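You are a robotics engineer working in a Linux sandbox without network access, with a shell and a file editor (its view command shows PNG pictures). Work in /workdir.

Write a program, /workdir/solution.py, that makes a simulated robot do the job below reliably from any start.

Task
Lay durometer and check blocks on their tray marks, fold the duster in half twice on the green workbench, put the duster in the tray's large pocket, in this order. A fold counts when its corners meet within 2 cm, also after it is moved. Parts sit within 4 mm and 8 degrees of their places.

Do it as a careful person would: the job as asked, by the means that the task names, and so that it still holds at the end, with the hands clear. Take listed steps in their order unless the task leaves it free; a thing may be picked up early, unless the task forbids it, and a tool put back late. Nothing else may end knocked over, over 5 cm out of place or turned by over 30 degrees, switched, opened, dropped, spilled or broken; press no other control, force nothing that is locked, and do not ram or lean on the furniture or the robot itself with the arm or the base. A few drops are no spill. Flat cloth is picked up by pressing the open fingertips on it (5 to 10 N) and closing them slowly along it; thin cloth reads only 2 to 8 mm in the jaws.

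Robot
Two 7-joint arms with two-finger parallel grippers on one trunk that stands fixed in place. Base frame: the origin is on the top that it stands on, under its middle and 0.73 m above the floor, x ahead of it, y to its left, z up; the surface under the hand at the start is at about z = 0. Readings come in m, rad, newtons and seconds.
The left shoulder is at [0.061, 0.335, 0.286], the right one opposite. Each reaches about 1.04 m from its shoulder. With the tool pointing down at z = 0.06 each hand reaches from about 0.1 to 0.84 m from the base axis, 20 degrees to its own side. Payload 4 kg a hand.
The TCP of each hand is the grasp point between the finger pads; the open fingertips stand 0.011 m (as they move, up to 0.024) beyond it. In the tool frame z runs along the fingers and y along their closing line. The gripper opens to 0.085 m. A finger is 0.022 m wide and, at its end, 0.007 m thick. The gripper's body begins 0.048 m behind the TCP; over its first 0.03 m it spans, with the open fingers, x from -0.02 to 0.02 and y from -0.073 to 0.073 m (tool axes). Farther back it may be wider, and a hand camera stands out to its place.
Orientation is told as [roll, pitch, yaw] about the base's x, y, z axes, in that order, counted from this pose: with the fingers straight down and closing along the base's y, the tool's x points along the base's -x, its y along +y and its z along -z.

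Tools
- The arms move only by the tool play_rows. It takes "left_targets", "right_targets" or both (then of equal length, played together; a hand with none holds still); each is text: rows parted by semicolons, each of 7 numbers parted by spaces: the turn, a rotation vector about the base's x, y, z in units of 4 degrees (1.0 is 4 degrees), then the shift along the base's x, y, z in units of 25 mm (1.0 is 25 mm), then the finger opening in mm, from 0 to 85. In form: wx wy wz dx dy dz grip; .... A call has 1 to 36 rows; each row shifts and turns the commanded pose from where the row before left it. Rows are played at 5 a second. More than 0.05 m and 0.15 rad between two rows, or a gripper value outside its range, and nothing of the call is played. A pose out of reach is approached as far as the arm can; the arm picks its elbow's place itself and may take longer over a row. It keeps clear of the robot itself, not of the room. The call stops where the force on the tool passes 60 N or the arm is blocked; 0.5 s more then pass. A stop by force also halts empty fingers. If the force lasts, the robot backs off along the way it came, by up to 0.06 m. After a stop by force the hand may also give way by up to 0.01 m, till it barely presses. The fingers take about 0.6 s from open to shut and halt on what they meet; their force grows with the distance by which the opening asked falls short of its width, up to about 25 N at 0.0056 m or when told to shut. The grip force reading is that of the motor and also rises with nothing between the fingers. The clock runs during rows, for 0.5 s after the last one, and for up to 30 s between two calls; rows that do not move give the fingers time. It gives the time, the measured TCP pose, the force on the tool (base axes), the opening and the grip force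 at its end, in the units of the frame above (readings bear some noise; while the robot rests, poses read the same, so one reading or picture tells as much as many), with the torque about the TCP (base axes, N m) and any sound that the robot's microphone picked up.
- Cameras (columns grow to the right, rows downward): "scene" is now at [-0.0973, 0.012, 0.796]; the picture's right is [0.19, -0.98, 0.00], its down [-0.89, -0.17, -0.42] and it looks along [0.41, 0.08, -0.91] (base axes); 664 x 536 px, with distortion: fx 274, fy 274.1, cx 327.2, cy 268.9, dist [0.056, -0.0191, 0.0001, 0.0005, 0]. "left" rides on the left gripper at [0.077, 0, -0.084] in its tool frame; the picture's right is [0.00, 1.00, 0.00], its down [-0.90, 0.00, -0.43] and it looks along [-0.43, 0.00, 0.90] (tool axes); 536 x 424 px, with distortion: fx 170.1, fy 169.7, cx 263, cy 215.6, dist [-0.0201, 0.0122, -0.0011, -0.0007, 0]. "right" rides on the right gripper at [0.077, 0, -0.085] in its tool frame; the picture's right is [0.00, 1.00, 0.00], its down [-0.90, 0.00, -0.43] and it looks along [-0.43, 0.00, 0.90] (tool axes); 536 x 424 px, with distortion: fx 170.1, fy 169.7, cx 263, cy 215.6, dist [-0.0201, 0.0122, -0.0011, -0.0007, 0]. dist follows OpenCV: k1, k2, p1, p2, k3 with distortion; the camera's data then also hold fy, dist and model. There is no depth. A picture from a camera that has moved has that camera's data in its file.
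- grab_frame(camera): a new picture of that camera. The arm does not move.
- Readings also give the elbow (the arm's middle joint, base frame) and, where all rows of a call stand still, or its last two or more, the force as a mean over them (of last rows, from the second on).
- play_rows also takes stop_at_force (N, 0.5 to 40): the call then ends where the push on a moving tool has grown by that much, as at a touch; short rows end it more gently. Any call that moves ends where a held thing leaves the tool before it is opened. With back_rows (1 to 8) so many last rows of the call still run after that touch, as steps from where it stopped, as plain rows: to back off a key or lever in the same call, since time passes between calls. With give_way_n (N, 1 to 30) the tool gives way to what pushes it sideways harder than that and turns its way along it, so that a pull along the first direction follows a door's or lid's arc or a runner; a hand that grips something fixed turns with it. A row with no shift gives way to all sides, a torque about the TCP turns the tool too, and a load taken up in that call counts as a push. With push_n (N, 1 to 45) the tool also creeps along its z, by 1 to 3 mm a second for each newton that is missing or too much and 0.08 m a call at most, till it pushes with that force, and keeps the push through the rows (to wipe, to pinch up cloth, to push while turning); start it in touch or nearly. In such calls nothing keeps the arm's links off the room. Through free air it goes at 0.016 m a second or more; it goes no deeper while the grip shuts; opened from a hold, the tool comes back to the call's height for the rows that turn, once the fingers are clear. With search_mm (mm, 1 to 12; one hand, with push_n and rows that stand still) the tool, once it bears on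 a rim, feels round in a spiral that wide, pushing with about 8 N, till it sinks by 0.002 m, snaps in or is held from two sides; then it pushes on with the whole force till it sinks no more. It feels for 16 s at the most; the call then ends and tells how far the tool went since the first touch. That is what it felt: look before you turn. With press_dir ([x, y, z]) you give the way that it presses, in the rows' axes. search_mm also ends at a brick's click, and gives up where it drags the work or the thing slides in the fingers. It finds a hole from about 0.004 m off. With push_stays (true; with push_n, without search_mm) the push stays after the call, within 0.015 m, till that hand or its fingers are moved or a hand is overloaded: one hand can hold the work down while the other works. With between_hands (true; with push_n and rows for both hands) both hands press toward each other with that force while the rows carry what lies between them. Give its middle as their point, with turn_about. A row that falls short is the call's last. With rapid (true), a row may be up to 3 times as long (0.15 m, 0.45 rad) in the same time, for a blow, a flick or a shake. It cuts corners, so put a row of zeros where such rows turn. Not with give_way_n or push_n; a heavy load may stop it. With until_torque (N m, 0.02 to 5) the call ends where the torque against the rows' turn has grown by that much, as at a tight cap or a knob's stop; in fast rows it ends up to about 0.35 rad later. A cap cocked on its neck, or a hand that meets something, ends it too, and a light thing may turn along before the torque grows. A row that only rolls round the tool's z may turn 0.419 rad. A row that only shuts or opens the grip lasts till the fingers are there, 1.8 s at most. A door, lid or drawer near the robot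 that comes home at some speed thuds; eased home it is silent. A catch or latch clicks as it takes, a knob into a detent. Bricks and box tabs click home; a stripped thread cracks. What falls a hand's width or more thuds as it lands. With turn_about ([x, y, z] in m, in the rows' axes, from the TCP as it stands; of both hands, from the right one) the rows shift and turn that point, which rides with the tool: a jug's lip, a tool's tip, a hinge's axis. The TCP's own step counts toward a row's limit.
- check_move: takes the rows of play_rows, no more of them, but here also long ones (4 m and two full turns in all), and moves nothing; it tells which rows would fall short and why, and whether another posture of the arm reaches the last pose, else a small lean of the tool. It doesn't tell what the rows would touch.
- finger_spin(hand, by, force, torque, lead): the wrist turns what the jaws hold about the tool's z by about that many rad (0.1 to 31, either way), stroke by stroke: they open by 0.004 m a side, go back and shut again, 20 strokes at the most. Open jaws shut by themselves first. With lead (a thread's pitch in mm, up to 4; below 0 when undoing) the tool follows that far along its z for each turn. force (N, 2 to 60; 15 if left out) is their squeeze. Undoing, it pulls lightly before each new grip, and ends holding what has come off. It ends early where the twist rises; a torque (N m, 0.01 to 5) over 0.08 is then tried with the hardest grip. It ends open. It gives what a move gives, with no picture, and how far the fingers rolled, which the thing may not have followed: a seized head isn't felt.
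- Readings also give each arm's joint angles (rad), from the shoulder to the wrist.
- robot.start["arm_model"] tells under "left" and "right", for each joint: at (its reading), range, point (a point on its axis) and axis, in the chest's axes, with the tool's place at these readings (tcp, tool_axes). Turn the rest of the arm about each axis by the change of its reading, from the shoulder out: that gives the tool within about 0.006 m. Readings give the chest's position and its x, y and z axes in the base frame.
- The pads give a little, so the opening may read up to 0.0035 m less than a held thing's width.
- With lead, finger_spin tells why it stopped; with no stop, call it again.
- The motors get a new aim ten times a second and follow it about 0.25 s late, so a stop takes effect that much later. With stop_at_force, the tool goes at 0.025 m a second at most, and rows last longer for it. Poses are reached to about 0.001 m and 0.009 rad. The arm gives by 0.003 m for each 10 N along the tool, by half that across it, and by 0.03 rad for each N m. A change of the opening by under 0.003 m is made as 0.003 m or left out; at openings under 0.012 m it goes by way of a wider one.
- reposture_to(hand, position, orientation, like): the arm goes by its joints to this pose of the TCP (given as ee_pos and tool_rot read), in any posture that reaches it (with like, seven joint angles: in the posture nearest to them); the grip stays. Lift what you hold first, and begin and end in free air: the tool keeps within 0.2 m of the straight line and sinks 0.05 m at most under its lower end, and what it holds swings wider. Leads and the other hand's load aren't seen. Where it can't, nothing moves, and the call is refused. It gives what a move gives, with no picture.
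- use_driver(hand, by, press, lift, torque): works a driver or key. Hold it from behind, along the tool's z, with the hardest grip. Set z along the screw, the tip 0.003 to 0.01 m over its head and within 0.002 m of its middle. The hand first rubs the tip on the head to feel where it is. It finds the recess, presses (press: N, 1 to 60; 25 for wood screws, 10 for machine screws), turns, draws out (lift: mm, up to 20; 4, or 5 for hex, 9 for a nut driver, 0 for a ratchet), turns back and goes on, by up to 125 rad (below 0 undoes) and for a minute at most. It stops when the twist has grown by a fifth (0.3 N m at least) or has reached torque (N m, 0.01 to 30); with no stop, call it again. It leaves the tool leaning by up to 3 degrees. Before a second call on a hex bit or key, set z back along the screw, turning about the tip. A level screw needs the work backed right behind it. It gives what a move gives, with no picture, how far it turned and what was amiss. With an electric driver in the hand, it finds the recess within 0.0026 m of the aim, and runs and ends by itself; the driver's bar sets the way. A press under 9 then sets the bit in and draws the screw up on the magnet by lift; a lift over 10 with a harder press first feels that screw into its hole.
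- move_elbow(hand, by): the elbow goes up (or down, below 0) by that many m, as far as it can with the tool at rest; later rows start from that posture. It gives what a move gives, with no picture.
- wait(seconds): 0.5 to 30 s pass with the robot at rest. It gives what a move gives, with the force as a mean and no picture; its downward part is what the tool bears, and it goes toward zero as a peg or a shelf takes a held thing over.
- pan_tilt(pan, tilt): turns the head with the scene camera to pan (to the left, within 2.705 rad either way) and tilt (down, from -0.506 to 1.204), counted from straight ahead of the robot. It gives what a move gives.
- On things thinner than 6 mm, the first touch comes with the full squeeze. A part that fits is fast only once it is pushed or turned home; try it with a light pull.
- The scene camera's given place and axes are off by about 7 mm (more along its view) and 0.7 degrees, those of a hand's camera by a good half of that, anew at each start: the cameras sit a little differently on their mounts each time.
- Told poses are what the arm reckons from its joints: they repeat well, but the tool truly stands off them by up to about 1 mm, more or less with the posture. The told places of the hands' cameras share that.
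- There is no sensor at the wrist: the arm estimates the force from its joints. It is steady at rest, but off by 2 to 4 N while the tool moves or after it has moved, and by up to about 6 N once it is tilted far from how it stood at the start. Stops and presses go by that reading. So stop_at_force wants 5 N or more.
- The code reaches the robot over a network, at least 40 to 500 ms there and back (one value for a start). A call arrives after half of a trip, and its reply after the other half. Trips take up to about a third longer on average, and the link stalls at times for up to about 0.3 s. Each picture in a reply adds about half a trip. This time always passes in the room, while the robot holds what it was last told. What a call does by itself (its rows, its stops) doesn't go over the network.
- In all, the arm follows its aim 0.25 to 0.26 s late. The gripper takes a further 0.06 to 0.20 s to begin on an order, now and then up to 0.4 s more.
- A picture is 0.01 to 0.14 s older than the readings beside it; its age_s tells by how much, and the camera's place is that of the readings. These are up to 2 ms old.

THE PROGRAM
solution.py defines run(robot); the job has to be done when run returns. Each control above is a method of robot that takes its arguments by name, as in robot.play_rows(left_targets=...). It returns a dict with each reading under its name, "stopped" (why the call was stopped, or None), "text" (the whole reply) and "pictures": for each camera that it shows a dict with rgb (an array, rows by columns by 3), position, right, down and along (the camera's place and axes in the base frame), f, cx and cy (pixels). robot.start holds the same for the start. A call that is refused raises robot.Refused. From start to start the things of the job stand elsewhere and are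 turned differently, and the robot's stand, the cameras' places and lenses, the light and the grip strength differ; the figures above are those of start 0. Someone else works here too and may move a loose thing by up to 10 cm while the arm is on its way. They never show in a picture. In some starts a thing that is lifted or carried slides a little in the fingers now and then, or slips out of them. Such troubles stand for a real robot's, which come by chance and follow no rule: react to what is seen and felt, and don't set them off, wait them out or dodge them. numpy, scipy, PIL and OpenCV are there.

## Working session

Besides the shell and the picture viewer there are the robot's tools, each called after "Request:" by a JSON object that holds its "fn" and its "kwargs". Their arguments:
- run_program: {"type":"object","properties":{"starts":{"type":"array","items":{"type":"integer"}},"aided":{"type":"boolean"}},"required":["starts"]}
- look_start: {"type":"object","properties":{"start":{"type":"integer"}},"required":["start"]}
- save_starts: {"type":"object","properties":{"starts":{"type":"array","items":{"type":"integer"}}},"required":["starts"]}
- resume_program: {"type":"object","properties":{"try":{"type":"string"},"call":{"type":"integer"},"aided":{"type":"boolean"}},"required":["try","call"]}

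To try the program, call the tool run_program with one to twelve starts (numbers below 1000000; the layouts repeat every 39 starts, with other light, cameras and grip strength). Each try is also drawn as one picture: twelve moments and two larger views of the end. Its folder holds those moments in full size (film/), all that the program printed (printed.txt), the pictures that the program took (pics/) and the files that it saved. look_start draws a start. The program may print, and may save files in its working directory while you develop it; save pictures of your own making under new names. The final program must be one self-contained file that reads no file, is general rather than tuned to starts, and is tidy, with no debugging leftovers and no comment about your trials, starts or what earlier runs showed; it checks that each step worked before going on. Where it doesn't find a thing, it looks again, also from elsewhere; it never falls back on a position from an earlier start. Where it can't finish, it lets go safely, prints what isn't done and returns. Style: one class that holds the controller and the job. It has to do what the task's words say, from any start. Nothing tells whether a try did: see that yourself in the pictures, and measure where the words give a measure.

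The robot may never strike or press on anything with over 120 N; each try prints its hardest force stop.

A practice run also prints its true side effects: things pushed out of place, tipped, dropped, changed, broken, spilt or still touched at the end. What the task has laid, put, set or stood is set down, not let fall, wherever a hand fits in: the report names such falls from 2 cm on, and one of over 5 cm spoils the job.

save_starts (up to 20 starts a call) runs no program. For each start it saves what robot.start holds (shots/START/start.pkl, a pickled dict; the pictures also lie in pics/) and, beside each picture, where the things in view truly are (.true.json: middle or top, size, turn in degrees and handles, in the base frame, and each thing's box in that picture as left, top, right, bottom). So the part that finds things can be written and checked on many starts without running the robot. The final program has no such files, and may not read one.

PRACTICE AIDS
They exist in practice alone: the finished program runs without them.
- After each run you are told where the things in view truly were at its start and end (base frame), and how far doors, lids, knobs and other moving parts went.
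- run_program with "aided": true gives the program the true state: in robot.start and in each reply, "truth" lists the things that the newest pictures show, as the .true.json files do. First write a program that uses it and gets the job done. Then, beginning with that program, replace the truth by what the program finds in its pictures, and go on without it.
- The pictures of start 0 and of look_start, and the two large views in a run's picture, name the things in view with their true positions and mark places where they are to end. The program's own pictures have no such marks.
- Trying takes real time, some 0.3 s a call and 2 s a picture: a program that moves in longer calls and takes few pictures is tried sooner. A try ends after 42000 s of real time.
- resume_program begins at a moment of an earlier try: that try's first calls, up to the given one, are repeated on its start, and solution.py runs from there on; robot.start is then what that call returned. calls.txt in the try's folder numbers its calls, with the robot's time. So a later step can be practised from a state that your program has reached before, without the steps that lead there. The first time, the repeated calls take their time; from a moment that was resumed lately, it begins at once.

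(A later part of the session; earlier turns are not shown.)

```bash
cd /workdir; cat src/h_fold.py src/i_job.py; cat dev/hooks.py dev/trace.py dev/u3.py dev/mk.sh dev/cl.sh dev/pl.sh
```

```text
    # --------------------------------------------------------------- folding

    def lopsided(self, hand, inward):
        """By how much the duster is longer on the one side of the hand than on the other, to the left of this direction."""
        tips = self.fingertips(hand)[:2]
        edges = [edge for edge in self.outlines(self.look(hand), tips, 0.22, 0.001) if distance(edge, tips).min() < 0.1]
        along, across = frame(heading(inward)) @ (np.vstack(edges) - tips).T
        rows = [across[np.abs(along - place) < 0.002] for place in np.arange(0.02, 0.056, 0.005)]
        if min(len(row) for row in rows) == 0:
            raise Setback("it is not under the hand")
        return np.median([row.max() + row.min() for row in rows])

    def take_middle(self, pinches, layers):
        """Pinches both ends of a line, such that the duster is equally long on either side of it."""
        line = unit(pinches["right"].anchor - pinches["left"].anchor)
        inwards, biases = {"left": line, "right": -line}, dict.fromkeys(HANDS, 0.0)
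        for _ in range(4):
            self.move({hand: self.jaws(hand, pinch, PLEAT, 0.06) for hand, pinch in pinches.items()}, hold=1)
            for hand, pinch in pinches.items():
                shift = self.lopsided(hand, inwards[hand]) / 2 + biases[hand]
                pinches[hand] = pinch._replace(anchor=pinch.anchor + shift * normal(inwards[hand]))
            self.gather(pinches, self.press(pinches, 0.03))
            offsets = {hand: self.lopsided(hand, inwards[hand]) for hand in HANDS}
            if (all(0.0005 + 0.0008 * layers < self.width(hand) < 0.014 and abs(offsets[hand]) < 0.01 + 0.004 * layers for hand in HANDS)
                    and (layers == 1 or self.width("right") < 0.0065)):
                return
            biases = {hand: np.clip(biases[hand] + offsets[hand] / 6, -0.008, 0.008) for hand in HANDS}
            self.spread(pinches)
        raise Setback("it was not pinched along its middle")

    def checked(self, sheet, size):
        """A folded duster is no larger than its size, and fills it, only if its corners meet."""
        if np.abs(2 * sheet.half - size).max() > 0.022 or max(corner.blunt for corner in sheet.corners) > 0.03:
            raise Setback("its corners do not meet")
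        return sheet

    def fold_once(self, sheet):
        """Lifts the duster along its middle so that it doubles, and lays it down towards the robot."""
        across = normal(towards(sheet.angle))
        spots = {hand: sheet.middle + sense * (sheet.half[1] - 0.016) * across for hand, sense in zip(HANDS, (1, -1))}
        turns = {"left": PI / 2, "right": -PI / 2}
        pinches = {hand: Pinch(spots[hand], LEVEL, self.yaw_for(hand, spots[hand], sheet.angle + turns[hand], 2 * PI), PLEAT) for hand in HANDS}
        self.travel({hand: self.jaws(hand, pinch, PLEAT, 0.06) for hand, pinch in pinches.items()})
        self.take_middle(pinches, 1)
        y, span, crease = self.workplace(), self.span() - 0.002, min(self.far_edge - 0.21, 0.31)
        self.hang(y, span, 0.19, {hand: pinch.yaw - sheet.angle for hand, pinch in pinches.items()})
        self.convey(*self.over_edge(y, span, 0.135), self.held(self.abreast(crease + 0.05, y, span), 0.014))
        self.lay_over({hand: np.array([-1.0, 0.0]) for hand in HANDS})
        return self.checked(self.sheet(np.array([crease + SIDE / 4, y]), 0.2), (SIDE / 2, SIDE))

    def lay_over(self, forwards):
        """Lets go of the pleats, and tips them over with the trailing finger."""
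        tips = {hand: self.fingertips(hand)[:2] for hand in forwards}
        height = min(self.fingertips(hand)[2] for hand in forwards)
        yaws = {hand: self.pose(hand)[3] for hand in forwards}
        self.move({hand: [self.jaws(hand, Pinch(tips[hand] + ahead * forward, LEVEL, yaws[hand], 0.0), 30.0, z)
                          for ahead, z in ((0.0, height), (0.035, height - 0.004), (0.055, height - 0.018), (0.055, 0.07))]
                   for hand, forward in forwards.items()}, step=0.015)

    def fold_again(self, strip):
        """Lifts the strip along its middle so that it doubles, and lays it down towards the tray."""
        along = towards(strip.angle)
        spots = {"left": strip.middle + along * (strip.half[0] - 0.14), "right": strip.middle + along * (strip.half[0] - 0.025)}
        pinches = {hand: Pinch(spots[hand], LEVEL, self.yaw_for(hand, spots[hand], strip.angle + turn, 2 * PI), PLEAT)
                   for hand, turn in zip(HANDS, (0.0, PI))}
        self.travel({hand: self.jaws(hand, pinch._replace(anchor=pinch.anchor + 0.06 * sense * normal(along)), PLEAT, 0.08)
                     for (hand, pinch), sense in zip(pinches.items(), (1, -1))})
        self.take_middle(pinches, 2)
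        spots = {hand: self.fingertips(hand)[:2] + 0.001 * along * (hand == "left") for hand in HANDS}

        def station(shift, height):
            return self.held({hand: spot + shift * normal(along) for hand, spot in spots.items()}, height)

        self.convey(station(0.0, 0.05), station(-0.03, 0.12), station(-0.08, 0.17), step=0.03, hold=2)
        self.convey(station(-0.08, 0.15), station(-0.04, 0.12), station(0.09, 0.025), station(0.11, 0.008), step=0.025)
        self.unhand(*HANDS, opening=30.0)
        return self.checked(self.sheet(strip.middle + 0.035 * normal(along), 0.15), (SIDE / 2, SIDE / 2))

    def stow(self, packet):
        """Takes the folded duster by its last crease and draws it over the tray's rim into the pocket."""
        across = normal(towards(packet.angle))
        crease = packet.middle + across * packet.half[1]
        pinch = Pinch(crease - 0.012 * across, LEVEL, self.yaw_for("left", crease, packet.angle + PI, 2 * PI), 44.0)
        self.travel({"left": self.jaws("left", pinch, pinch.opening, 0.08), **self.parking("right")})
        self.move({"left": [self.jaws("left", pinch, opening, height) for opening, height in ((44.0, 0.04), (44.0, 0.005), (0.0, 0.005))]}, step=0.02, hold=2)
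        self.check_cloth("left")
        pocket, rim_side = self.in_tray(POCKET), self.tray_side()
        yaw = {"left": self.yaw_for("left", pocket, PI, 2 * PI)}
        self.convey(self.held({"left": pinch.anchor + 0.01 * across}, 0.03), self.held({"left": (pocket[0], rim_side - 0.01)}, 0.07, yaw),
                    self.held({"left": pocket}, 0.06), self.held({"left": pocket + (0.0, 0.07)}, POCKET_FLOOR + 0.012), step=0.025)
        self.unhand("left", opening=30.0)
        edge = self.outline_in_tray(self.look_at("left", pocket, 0.2, ahead=0.06))
        if edge is None or outside(edge, self.pocket_outline()).max() > 0.005:
            raise Setback("it does not lie in the pocket")
        self.checked(sheet_of(edge), (SIDE / 2, SIDE / 2))

    # --------------------------------------------------------------- the job

    def put_away(self):
        for _ in range(8):
            sheet = self.spread_out()
            try:
                packet = self.fold_again(self.fold_once(sheet))
                self.find_tray_by_parts()
                self.stow(packet)
                return
            except TROUBLES as setback:
                print("duster: %s" % setback)
                self.put_down()
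        raise Setback("its folds did not come out right")

    def run(self):
        steps = [(self.survey, "finding the things"), (self.lay_parts, "laying the parts on their marks"),
                 (self.put_away, "folding the duster and putting it into the pocket")]
        try:
            while steps:
                steps[0][0]()
                steps.pop(0)
        except (*TROUBLES, self.robot.Refused) as setback:
            print("Not done: %s (%s)" % ("; ".join(words for _, words in steps), setback))
            if any(self.has_cloth(hand) for hand in HANDS) and not self.hold:
                self.put_down()
            self.recover()
        self.travel(self.parking(*HANDS))


def run(robot):
    Job(robot).run()


# ---- dev hooks
import pickle, time
_LOG = open('log.txt', 'w'); _T0 = time.time(); _N = [0]
def log(*a): print(*a, file=_LOG, flush=True)
def mm(a): return '(' + ' '.join('%d' % round(1000 * v) for v in a) + ')'
def truth(j, name): return [t for t in j.state.get('truth', []) if t['name'] == name]
def snap(j, cam, tag='', quiet=False):
    r = j.robot.grab_frame(camera=cam); j.state.update(r)
    pickle.dump(dict(j.state), open('snap_%03d_%s_%s.pkl' % (_N[0], cam, tag), 'wb')); _N[0] += 1
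    d = truth(j, 'duster')
    if d:
        if not quiet: log('snap', _N[0] - 1, tag, ' '.join(mm(c) for c in d[0]['own_corners']), d[0]['lies_open'])
        return np.array(d[0]['own_corners'])
def show(j, tag, h): log(tag, 't', j.state['t'], h, mm(j.position(h)), 'F', j.state[h + '_contact_force'], 'w', j.width(h), j.state[h + '_grasp_force'])
_move = Job.move
def move(j, paths, **kw):
    ok = _move(j, paths, **kw)
    if not ok and 'stop_at_force' not in kw:
        log('  SHORT t', j.state['t'], j.state['stopped'], [l for l in j.state['text'].split('\n') if 'short' in l or 'reach' in l][:2])
        for h in paths: log('   ', h, 'miss', (j.pose(h) - j.aim[h]).round(3), 'aim', j.aim[h].round(3), j.state[h + '_joint angles'])
    return ok
Job.move = move
import traceback, functools
def near_truth(j, name, point):
    T = [t for t in j.state.get('truth', []) if t['name'] == ('dial durometer' if name == 'durometer' else 'check block')]
    return min(T, key=lambda t: distance(t['centre'], point)) if T else None
_look = Job.look
def look(j, camera):
    r = j.robot.grab_frame(camera=camera); j.state['truth'] = r.get('truth', []); _N[0] += 1
    v = j.view(camera, r['pictures'][camera], j.gains[camera])
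    pickle.dump(dict(picture=r['pictures'][camera], camera=camera, gain=j.gains[camera], mount=j.mounts[camera].copy(), truth=r.get('truth', []), state={k: v for k, v in j.state.items() if k not in ('pictures', 'arm_model')}), open('look_%03d.pkl' % _N[0], 'wb'))
    return v
Job.look = look
def fmt(x):
    if isinstance(x, Place): return 'P(%.1f %.1f a%.1f z%.0f%s)' % (1000 * x.point[0], 1000 * x.point[1], math.degrees(x.angle), 1000 * x.base, ' TIP%.2f' % x.shape.tipping if x.shape and x.shape.tipping else '')
    if isinstance(x, Corner): return 'C(%.0f %.0f in%.0f a%.0f b%.0f)' % (*(1000 * x.tip), math.degrees(heading(x.inward)), math.degrees(x.angle), 1000 * x.blunt)
    if isinstance(x, Pinch): return 'Pi(%.0f %.0f y%.2f w%.0f)' % (*(1000 * x.anchor), x.yaw, x.opening)
    if isinstance(x, Sheet): return 'S(%s %s a%.0f b%s E%.2f)' % (mm(x.middle), mm(2 * x.half), math.degrees(x.angle), mm([c.blunt for c in x.corners]), share(x.edge))
    if isinstance(x, dict): return '{' + ' '.join(k[0] + ':' + fmt(v) for k, v in x.items()) + '}'
    if isinstance(x, np.ndarray) and x.size > 8: return 'E%.2f' % share(x) if x.ndim == 2 and x.shape[1] == 2 else '..'
    if isinstance(x, Hold): return 'H(%s %s %.2f %.1f)' % (x.hand[0], x.name[0], x.pitch, x.turn)
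    if isinstance(x, View): return 'view%d' % _N[0]
    if isinstance(x, np.ndarray): return str(x.round(3).tolist())
    if isinstance(x, (float, np.floating)): return '%.4f' % x
    if isinstance(x, (tuple, list)): return '[' + ' '.join(fmt(y) for y in x) + ']'
    return str(x)
def trace(name, after=None):
    f = getattr(Job, name)
    @functools.wraps(f)
    def g(j, *a, **k):
        try: r = f(j, *a, **k)
        except TROUBLES as e: log('%.0f' % j.state['t'], name, fmt(a), 'SETBACK', e, '' if isinstance(e, Setback) else traceback.format_exc()); raise
        log('%.0f' % j.state['t'], name, fmt(a), '->', fmt(r), after(j, a, r) if after else '')
        return r
    setattr(Job, name, g)
def cmp_truth(j, a, r):
    t = r and near_truth(j, a[1], r.point)
    return 'err %s yaw %.1f z %s tilt %s' % ((1000 * (r.point - t['centre'][:2])).round(1), math.degrees(wrap(r.angle - math.radians(t['yaw']))), t['centre'][2], t['tilt']) if t else ''
def held(j, a, r):
    t = near_truth(j, a[1], j.position('left')); p = j.pose('left')
    return 'held rel %s z %.4f yaw %.1f tilt %s' % ((1000 * frame(p[3]) @ (t['centre'][:2] - p[:2])).round(1), t['centre'][2] - p[2], t['yaw'] - math.degrees(wrap(p[3])), t['tilt']) if t else ''
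trace('part', cmp_truth); trace('mark', held); trace('calibrate', lambda j, a, r: str(j.mounts[a[0]].round(4)))
trace('pick', lambda j, a, r: 'w %s' % j.width(r[0].hand)); trace('lower', lambda j, a, r: 'touch' if j.state['stopped'] else ''); trace('seated'); trace('lay');

def cloth(j, a=None, r=None):
    d = truth(j, 'duster')
    return 'view%d ' % _N[0] + (' '.join(mm(c) for c in d[0]['own_corners']) + ' open %s top %s' % (d[0]['lies_open'], d[0]['top_z']) if d else '')
def hands(j, a=None, r=None): return ' '.join('%s%s w%.1f F%s' % (h[0], mm(j.position(h)), 1000 * j.width(h), np.round(j.state[h + '_contact_force']).astype(int).tolist()) for h in HANDS)
trace('gather', hands); trace('spread', hands); trace('tauten', hands)
trace('whole_outline', cloth)
_raise = Job.raise_elbow
def raise_elbow(j, h):
    q = list(j.state[h + '_joint angles']); t = j.state['t']; _raise(j, h)
    if t != j.state['t']: log('reposture', h, q, j.state[h + '_joint angles'], j.state['t'] - t)
Job.raise_elbow = raise_elbow
def guarded(j, f):
    try: f(j)
    except Exception: log(traceback.format_exc()); print(traceback.format_exc()[-200:])
    log('done', j.state['t'], time.time() - _T0)

def gapstr(j):
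    d = truth(j, 'duster')
    if not d: return ''
    C = np.array(d[0]['own_corners']); D = [(np.linalg.norm(C[a] - C[b]), a, b) for a in range(4) for b in range(a)]
    return ' gaps ' + ' '.join('%d%d%s' % (a, b, mm(C[a] - C[b])) for n, a, b in D if n < 0.08) + ' max %d' % (1000 * max([n for n, a, b in D if n < 0.08] or [0]))
trace('sheet', lambda j, a, r: cloth(j) + gapstr(j)); trace('examine', cloth); trace('lopsided', lambda j, a, r: cloth(j))
for n in ('trail', 'drape', 'best_side', 'wipe', 'spread_out', 'fold_once', 'fold_again', 'stow', 'put_down', 'fetch', 'hand_over', 'search', 'insert'): trace(n)
trace('find_tray_by_parts', lambda j, a, r: fmt(j.tray) + str([t['centre'] for t in truth(j, 'wooden kit tray')]))
trace('outline_in_tray', lambda j, a, r: cloth(j) + gapstr(j) + (' ' + fmt(sheet_of(r)) + ' out %.3f' % outside(r, j.pocket_outline()).max() if r is not None else ''))
def peek(j, camera, tag):
    j.look(camera); log('%.0f' % j.state['t'], 'peek', tag, cloth(j), gapstr(j), hands(j))
class Enough(Exception): pass
def limit(j, seconds):
    end = j.state['t'] + seconds; play = j.play
    def limited(rows, **k):
        if j.state['t'] > end: raise Enough()
        return play(rows, **k)
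    j.play = limited
_unhand = Job.unhand
def unhand(j, *h, **k):
    peek(j, h[0], 'before unhand'); _unhand(j, *h, **k)
Job.unhand = unhand
_away = Job.put_away
def put_away(j):
    log('PARTS DONE', j.state['t'], time.time() - _T0); limit(j, LIMIT); _away(j)
Job.put_away = put_away
_mv = Job.move
def mv(j, paths, **kw):
    r = _mv(j, paths, **kw)
    if kw.get('pressing') and kw.get('step') == 0.015: log('   wiped', hands(j))
    return r
Job.move = mv
def run(robot): guarded(Job(robot), lambda j: j.run())
#!/bin/bash
# mk.sh exp "extra line"
cd /workdir; (cat src/[a-y]_*.py dev/hooks.py dev/trace.py dev/$1.py; echo "$2") > solution.py; python3 -m py_compile solution.py; rm -rf __pycache__
#!/bin/bash
# cl.sh run start... : cloth part of the log, compact
r=$1; shift
for s in "$@"; do echo "== $s"; sed -n '/PARTS DONE/,$p' /workdir/runs/${r}_start$s/log.txt | grep -v '^  File\|^    [a-z~^]\|^Traceback\|^     \|peek before\|^$\|reposture\|Enough\|whole_outline\|put_down' | sed -E -e 's/ -> None//; s/\[\{[^]]*Pi\([^]]*\]//; s/\[S\([^]]*\]//; s/ F\[[^]]*\]//g; s/(examine|sheet|trail|drape) \[.*\] -> /\1 /; s/ open [0-9.]*//; s/l\(4[12][0-9] 4[34][0-9] 2[12][0-9]\) w[0-9.]*//; s/lopsided \[([lr])[^>]*> /lop \1 /; s/^([0-9]+ lop [^v]*view[0-9]+).*/\1/; s/^([0-9]+ (spread_out|fold_once|fold_again)) +->.*/\1/' | grep -v "${X:-zzz}" | cut -c1-${W:-200}; done
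#!/bin/bash
# pl.sh run start... : parts part of the log
r=$1; shift
for s in "$@"; do echo "== $s"; sed '/PARTS DONE/,$d' /workdir/runs/${r}_start$s/log.txt | grep -v 'reposture\|calibrate' | sed -E 's/ -> None *$/ -/' | grep -v "${X:-zzz}" | head -${N:-60} | cut -c1-${W:-190}; done
```

```bash
cd /workdir; X='examine' W=230 dev/cl.sh 046 36 39 48 56
```

```text
== 36
PARTS DONE 238.9 804.9204874038696
241 outline_in_tray [view45] view45 (441 -324 17) (369 -231 1) (379 -225 1) (301 -401 1) top 0.061 gaps 21(10 6 0) max 11
244 sheet S((337 -308) (170 151) a44 b(15 16 12 6) E0.24) view47 (441 -324 17) (369 -231 1) (379 -225 1) (301 -401 1) top 0.061 gaps 21(10 6 0) max 11
252 gather   r(423 -268 28) w6.1
261 trail C(308 -198 in-77 a0 b0) 
268 sheet S((367 -339) (138 215) a2 b(25 9 7 44) E0.24) view51 (440 -342 1) (274 -373 1) (308 -205 1) (406 -226 7) top 0.046 gaps  max 0
275 gather   r(320 -231 26) w7.7
284 trail C(410 -84 in-98 a0 b0) 
293 gather  l(415 -145 25) w4.5 r(361 -421 44) w1.9
301 tauten [0.4300] -> 0.3536 l(419 -71 363) w1.6 r(420 -431 363) w3.2
319 gather  l(251 -100 42) w1.6 r(405 -259 26) w1.9
319 drape [C(410 -84 in-98 a0 b0)] 
327 tauten [0.2560] -> 0.2477 l(419 -109 376) w1.6 r(419 -364 373) w1.9
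341 sheet S((371 -250) (325 324) a-3 b(10 28 32 5) E0.92) view58 (210 -136 4) (246 -357 5) (522 -419 1) (535 -89 2) top 0.021 gaps  max 0
   wiped l(202 -60 82) w15.7 r(412 -344 24) w40.6
352 wipe [C(219 -78 in-48 a90 b28) [0.371, -0.25]] 
   wiped l(417 -161 23) w40.3 r(188 -424 85) w16.0
363 wipe [C(200 -402 in42 a90 b32) [0.371, -0.25]] 
367 sheet S((342 -253) (314 331) a-3 b(1 43 19 10) E0.91) view59 (187 -154 1) (210 -383 23) (484 -422 1) (510 -93 2) top 0.023 gaps  max 0
367 best_side [E0.91] -> {l:C(509 -97 in-141 a90 b8) r:C(483 -420 in129 a92 b8)} 
377 gather  l(467 -132 25) w1.9 r(449 -379 26) w1.9
395 sheet S((357 -273) (303 327) a-9 b(1 4 43 3) E0.88) view63 (537 -133 1) (479 -456 4) (262 -358 1) (224 -106 21) top 0.029 gaps  max 0
   wiped l(201 -62 83) w16.0 r(383 -368 24) w41.3
405 wipe [C(216 -83 in-54 a90 b18) [0.347, -0.271]] 
   wiped l(397 -187 23) w40.6 r(149 -428 86) w16.0
417 wipe [C(162 -406 in36 a90 b62) [0.347, -0.271]] 
421 sheet S((337 -293) (317 325) a-7 b(1 25 9 10) E0.92) view64 (517 -143 1) (475 -462 4) (155 -435 15) (190 -136 7) top 0.017 gaps  max 0
   wiped l(179 -91 84) w16.0 r(372 -389 24) w40.6
432 wipe [C(195 -111 in-52 a90 b25) [0.334, -0.292]] 
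439 sheet S((331 -292) (322 326) a-5 b(1 0 2 8) E0.97) view65 (513 -138 1) (475 -462 4) (155 -437 14) (180 -118 6) top 0.017 gaps  max 0
439 spread_out [] -> S((331 -292) (322 326) a-5 b(1 0 2 8) E0.97) 
447 lop l 0.0038 view66
447 lop r 0.0037 view67
454 gather  l(345 -146 25) w1.9 r(318 -439 26) w1.9
454 lop l -0.0065 view68
454 lop r -0.0051 view69
468 sheet S((407 -244) (164 334) a-6 b(2 5 2 6) E0.50) view70 (504 -82 3) (462 -410 5) (467 -417 5) (503 -87 2) top 0.011 gaps 21(5 -7 0) 30(-1 -5 -1) max 8
468 fold_once
476 lop l -0.0028 view71
476 lop r 0.0012 view72
482 gather  l(350 -240 26) w6.7 r(464 -251 26) w5.1
482 lop l 0.0102 view73
482 lop r -0.0068 view74
503 sheet S((415 -188) (168 172) a-5 b(5 7 3 8) E0.26) view76 (500 -266 1) (484 -269 9) (483 -279 7) (495 -270 1) top 0.024 gaps 10(-16 -3 8) 20(-17 -13 6) 21(-1 -10 -2) 30(-5 -4 0) 31(11 -1 -8) 32(12 9 -6) max 22
503 fold_again
508 part [view77 durometer P(466.4 38.8 a0.0 z11)] -> P(466.7 38.2 a89.0 z11) err [-0.3 -0.8] yaw 0.0 z 0.023 tilt 0
508 part [view77 blue P(466.5 190.8 a0.0 z11)] -> P(466.5 195.4 a-0.2 z11 TIP1.25) err [-0.5  4.4] yaw -90.2 z 0.021 tilt 0
508 find_tray_by_parts [] P(359.7 98.2 a90.1 z0)[[0.36, 0.095, 0.015]]
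522 outline_in_tray [view79] -> E0.25 view79 (410 27 9) (388 28 16) (394 20 15) (406 26 11) top 0.028 gaps 10(-22 1 7) 20(-16 -7 6) 21(6 -8 -1) 30(-4 -1 2) 31(18 -2 -5) 32(12 6 -4) max 23 S((316 100) (168 162) a4 b(4 10 5 6) E0.25
522 stow  
done 525.0 2597.9566214084625
== 39
PARTS DONE 243.2 807.5303871631622
246 outline_in_tray [view48] view48 (507 -83 21) (476 27 1) (422 -5 33) (398 -152 1) top 0.055 gaps 21(-54 -32 32) max 70
250 sheet S((413 -45) (185 166) a34 b(41 18 19 22) E0.25) view50 (507 -83 21) (476 27 1) (422 -5 33) (398 -152 1) top 0.055 gaps 21(-54 -32 32) max 70
257 gather   r(406 -130 26) w7.9
267 trail C(380 -64 in-94 a0 b0) 
276 gather  l(386 -108 25) w2.3 r(361 -380 44) w2.6
282 tauten [0.4300] -> 0.3144 l(419 70 363) w2.3 r(419 -250 364) w2.6
302 gather  l(250 60 43) w2.3 r(419 -116 26) w2.0
302 drape [C(380 -64 in-94 a0 b0)] 
309 tauten [0.2560] -> 0.2459 l(420 95 374) w2.3 r(419 -157 372) w2.0
324 sheet S((370 -37) (324 327) a-4 b(2 14 25 6) E0.97) view57 (222 -159 29) (233 114 27) (542 116 1) (513 -218 6) top 0.029 gaps  max 0
   wiped l(204 153 84) w16.5 r(410 -132 24) w40.9
333 wipe [C(218 136 in-49 a90 b14) [0.37, -0.037]] 
   wiped l(416 52 23) w40.9 r(183 -201 87) w15.8
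344 wipe [C(197 -190 in41 a90 b25) [0.37, -0.037]] 
348 sheet S((358 -41) (324 328) a-4 b(1 4 8 7) E0.97) view58 (182 -189 1) (207 129 3) (534 115 1) (502 -218 6) top 0.012 gaps  max 0
348 spread_out [] -> S((358 -41) (324 328) a-4 b(1 4 8 7) E0.97) 
354 lop l -0.0010 view59
354 lop r 0.0079 view60
361 gather  l(367 107 25) w2.0 r(344 -187 26) w2.0
361 lop l -0.0061 view61
361 lop r -0.0038 view62
375 sheet S((424 -23) (164 338) a-2 b(11 14 0 8) E0.50) view63 (492 -196 2) (507 132 1) (498 148 4) (499 -188 5) top 0.014 gaps 21(-9 16 3) 30(7 8 3) max 18
375 fold_once
382 lop l -0.0065 view64
382 lop r 0.0030 view65
388 gather  l(367 -25 26) w1.7 r(482 -26 27) w12.5
388 lop l 0.0018 view66
388 lop r -0.0017 view67
396 spread  l(365 -23 75) w58.7 r(480 -26 74) w59.1
396 lop l 0.0049 view68
396 lop r -0.0057 view69
402 gather  l(368 -22 26) w11.9 r(482 -23 27) w3.3
402 lop l -0.0020 view70
402 lop r -0.0010 view71
416 sheet S((433 25) (169 172) a3 b(2 2 8 10) E0.27) view73 (514 -55 1) (500 -54 1) (498 -52 1) (522 -39 5) top 0.02 gaps 10(-14 1 0) 20(-16 3 0) 21(-2 2 0) 30(8 16 4) 31(22 15 4) 32(24 13 4) max 27
416 fold_again
422 part [view74 durometer P(515.8 289.0 a0.0 z11)] -> P(516.2 289.3 a90.0 z11) err [-0.8  0.3] yaw -0.0 z 0.023 tilt 0
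422 part [view74 blue P(515.9 441.0 a0.0 z11)] -> P(515.2 445.9 a-0.1 z11 TIP1.25) err [-0.8  4.9] yaw -90.1 z 0.021 tilt 0
422 find_tray_by_parts [] P(408.8 348.2 a90.4 z0)[[0.41, 0.345, 0.015]]
435 outline_in_tray [view76] -> E0.25 view76 (450 270 9) (438 266 10) (439 265 9) (451 277 17) top 0.025 gaps 10(-12 -4 1) 20(-11 -5 0) 21(1 -1 -1) 30(1 7 8) 31(13 11 7) 32(12 12 8) max 18 S((366 350) (166 165) a-1 b(8 6 3 9) E0.2
435 stow  
done 441.5 2246.8113508224487
== 48
PARTS DONE 363.4 1088.7344186306
366 outline_in_tray [view65] view65 (351 -32 28) (296 82 1) (253 142 6) (263 -67 1) top 0.066 gaps 21(-43 60 5) max 73
372 sheet S((245 12) (178 189) a45 b(6 35 3 11) E0.29) view67 (351 -32 28) (296 82 1) (253 142 6) (263 -67 1) top 0.066 gaps 21(-43 60 5) max 73
380 gather   r(251 -89 26) w4.0
389 trail C(278 -73 in-75 a0 b0) 
399 gather  l(305 -123 26) w1.6 r(360 -378 44) w2.0
409 tauten [0.4300] -> 0.3646 l(418 95 362) w1.6 r(420 -276 364) w2.0
429 gather  l(212 62 43) w1.6 r(402 -115 26) w2.0
429 drape [C(278 -73 in-75 a0 b0)] 
438 tauten [0.2560] -> 0.2506 l(419 98 374) w1.6 r(419 -158 372) w2.0
451 sheet S((311 -44) (327 327) a1 b(4 18 4 5) E0.98) view74 (150 -195 14) (164 101 21) (472 128 1) (468 -199 13) top 0.021 gaps  max 0
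   wiped l(130 132 85) w16.0 r(354 -134 23) w40.9
462 wipe [C(146 118 in-44 a90 b18) [0.311, -0.044]] 
466 sheet S((285 -30) (322 326) a4 b(9 6 21 5) E0.95) view75 (134 -173 15) (112 131 16) (429 149 1) (451 -174 13) top 0.016 gaps  max 0
466 best_side [E0.95] -> {l:C(425 143 in-131 a90 b12) r:C(453 -178 in139 a97 b3)} 
475 gather  l(393 104 25) w2.0 r(410 -138 25) w2.0
496 sheet S((293 -19) (326 325) a6 b(1 22 41 10) E0.95) view79 (470 -154 1) (441 167 1) (148 113 26) (189 -147 12) top 0.026 gaps  max 0
   wiped l(95 136 86) w16.0 r(340 -106 23) w40.3
507 wipe [C(114 126 in-39 a90 b22) [0.293, -0.019]] 
   wiped l(330 78 24) w40.9 r(138 -208 87) w16.0
518 wipe [C(148 -197 in51 a90 b41) [0.293, -0.019]] 
522 sheet S((281 -20) (328 331) a6 b(1 1 5 8) E1.00) view80 (463 -156 1) (430 167 1) (107 129 15) (137 -196 1) top 0.015 gaps  max 0
522 spread_out [] -> S((281 -20) (328 331) a6 b(1 1 5 8) E1.00) 
528 lop l -0.0036 view81
528 lop r -0.0015 view82
535 gather  l(264 129 25) w2.0 r(297 -167 25) w2.0
535 lop l -0.0025 view83
535 lop r 0.0076 view84
549 sheet S((404 -30) (164 331) a-3 b(5 1 2 4) E0.50) view85 (476 -191 6) (494 134 1) (491 136 1) (474 -196 6) top 0.009 gaps 21(-3 2 0) 30(-2 -5 0) max 5
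549 fold_once
556 lop l 0.0057 view86
556 lop r -0.0007 view87
563 gather  l(346 -25 26) w2.3 r(461 -32 26) w4.0
563 lop l 0.0113 view88
563 lop r -0.0117 view89
575 sheet S((417 13) (168 173) a-3 b(8 2 9 23) E0.26) view91 (503 -49 8) (500 -52 1) (468 -83 6) (500 -51 7) top 0.024 gaps 10(-3 -3 -7) 20(-35 -34 -2) 21(-32 -31 5) 30(-3 -2 -1) 31(0 1 6) 32(32 32 1) max 48
575 fold_again
581 part [view92 durometer P(419.4 290.8 a0.0 z11)] -> P(419.1 290.0 a88.3 z11) err [-0.9 -1. ] yaw -0.7 z 0.023 tilt 0
581 part [view92 blue P(418.9 442.8 a0.0 z11)] -> P(419.6 442.3 a89.9 z11) err [-0.4  0.3] yaw -0.1 z 0.021 tilt 0
581 find_tray_by_parts [] P(312.3 345.7 a89.8 z0)[[0.313, 0.347, 0.015]]
596 outline_in_tray [view94] -> E0.26 view94 (357 300 13) (351 270 20) (331 252 23) (353 291 17) top 0.028 gaps 10(-6 -30 7) 20(-26 -48 10) 21(-20 -18 3) 30(-4 -9 4) 31(2 21 -3) 32(22 39 -6) max 55 S((270 343) (165 178) a2 b(4 11 
596 stow  
done 599.0 2668.8760273456573
== 56
PARTS DONE 177.9 645.7939548492432
180 outline_in_tray [view36] view36 (399 10 16) (309 97 1) (349 107 34) (309 -85 1) top 0.065 gaps 21(40 10 33) max 52
185 sheet S((303 18) (135 192) a-38 b(22 22 31 20) E0.21) view38 (399 10 16) (309 97 1) (349 107 34) (309 -85 1) top 0.065 gaps 21(40 10 33) max 52
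193 gather   r(242 -45 26) w4.4
203 trail C(329 -46 in-85 a0 b0) 
212 gather  l(326 -97 26) w2.1 r(360 -380 43) w2.5
219 tauten [0.4300] -> 0.3307 l(419 77 363) w1.5 r(420 -260 364) w2.5
238 gather  l(250 61 43) w1.5 r(406 0 25) w2.1
238 drape [C(329 -46 in-85 a0 b0)] 
245 tauten [0.2560] -> 0.2245 l(419 84 374) w1.5 r(419 -146 374) w2.1
258 sheet S((362 -40) (300 281) a2 b(39 22 11 1) E0.72) view45 (196 -166 1) (261 73 22) (421 123 1) (522 -174 1) top 0.044 gaps  max 0
258 best_side [E0.72] -> {l:C(440 124 in-128 a90 b54) r:C(522 -172 in139 a92 b1)} 
267 gather  l(394 89 25) w2.1 r(481 -135 26) w2.1
283 sheet S((366 -28) (314 320) a11 b(12 37 28 9) E0.88) view49 (542 -161 1) (475 147 24) (259 102 2) (253 -151 16) top 0.026 gaps  max 0
   wiped l(505 182 83) w15.6 r(328 -127 24) w40.5
293 wipe [C(491 160 in-124 a90 b13) [0.362, -0.028]] 
   wiped l(154 113 84) w15.6 r(412 -111 24) w40.5
303 wipe [C(174 101 in-34 a90 b45) [0.362, -0.028]] 
   wiped l(396 70 23) w40.5 r(224 -233 86) w16.3
313 wipe [C(234 -216 in56 a90 b35) [0.362, -0.028]] 
316 sheet S((362 -7) (295 309) a5 b(1 21 122 27) E0.67) view50 (490 -165 1) (492 156 16) (174 100 9) (267 -53 10) top 0.034 gaps  max 0
316 best_side [E0.67] -> {l:C(495 160 in-130 a92 b1) r:C(491 -162 in138 a90 b22)} 
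325 gather  l(454 116 25) w2.1 r(460 -117 25) w2.1
332 tauten [0.2560] -> 0.2393 l(419 93 373) w2.1 r(418 -153 374) w2.1
345 sheet S((372 -36) (328 325) a-2 b(1 45 19 5) E0.95) view54 (222 -165 31) (259 79 20) (540 127 1) (524 -208 4) top 0.031 gaps  max 0
   wiped l(198 149 85) w16.0 r(414 -130 24) w40.5
355 wipe [C(213 132 in-47 a90 b45) [0.372, -0.036]] 
   wiped l(416 55 23) w40.5 r(189 -205 86) w16.0
366 wipe [C(203 -193 in43 a90 b19) [0.372, -0.036]] 
369 sheet S((362 -36) (324 327) a-1 b(3 10 3 6) E0.97) view55 (192 -195 1) (200 120 1) (532 130 1) (516 -203 4) top 0.008 gaps  max 0
369 spread_out [] -> S((362 -36) (324 327) a-1 b(3 10 3 6) E0.97) 
375 lop l -0.0002 view56
375 lop r 0.0079 view57
381 gather  l(364 111 25) w2.1 r(356 -184 26) w2.1
381 lop l -0.0062 view58
381 lop r -0.0137 view59
394 sheet S((406 -34) (164 338) a0 b(13 11 3 7) E0.51) view60 (480 -204 4) (480 124 2) (473 141 1) (483 -193 5) top 0.011 gaps 21(-7 17 -1) 30(3 11 1) max 18
394 fold_once
401 lop l 0.0027 view61
401 lop r -0.0002 view62
406 gather  l(349 -32 26) w3.6 r(464 -34 26) w11.2
406 lop l -0.0097 view63
406 lop r 0.0057 view64
415 spread  l(347 -31 74) w58.7 r(461 -35 75) w59.3
416 lop l -0.0118 view65
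416 lop r 0.0077 view66
421 gather  l(349 -40 25) w2.5 r(464 -39 26) w11.2
421 lop l -0.0043 view67
421 lop r 0.0022 view68
430 spread  l(347 -38 74) w59.3 r(462 -39 73) w60.4
431 lop l -0.0093 view69
431 lop r 0.0052 view70
439 gather  l(348 -47 25) w10.8 r(464 -42 26) w2.9
439 lop l 0.0007 view71
439 lop r -0.0008 view72
450 sheet S((411 5) (179 182) a11 b(1 16 26 8) E0.29) view74 (507 -68 4) (478 -71 1) (486 -53 1) (520 -32 5) top 0.03 gaps 10(-29 -3 -3) 20(-21 15 -3) 21(8 18 0) 30(13 36 1) 31(42 39 4) 32(34 21 4) max 57
450 fold_again
457 part [view75 durometer P(516.3 339.2 a0.0 z11)] -> P(517.0 341.1 a88.6 z11) err [-0.   1.1] yaw -0.4 z 0.023 tilt 0
457 part [view75 blue P(516.0 491.2 a0.0 z11)] -> P(515.3 491.4 a90.1 z11) err [-1.7 -0.6] yaw 0.1 z 0.021 tilt 0
457 find_tray_by_parts [] P(409.4 393.2 a90.6 z0)[[0.41, 0.395, 0.015]]
471 outline_in_tray [view77] -> E0.26 view77 (460 319 13) (437 309 9) (447 321 9) (472 363 18) top 0.031 gaps 10(-23 -10 -4) 20(-13 2 -4) 21(10 12 0) 30(12 44 5) 31(35 54 9) 32(25 42 9) max 64 S((372 394) (174 162) a-2 b(14 9 5 11
471 stow  
done 473.0 2611.0770473480225
```

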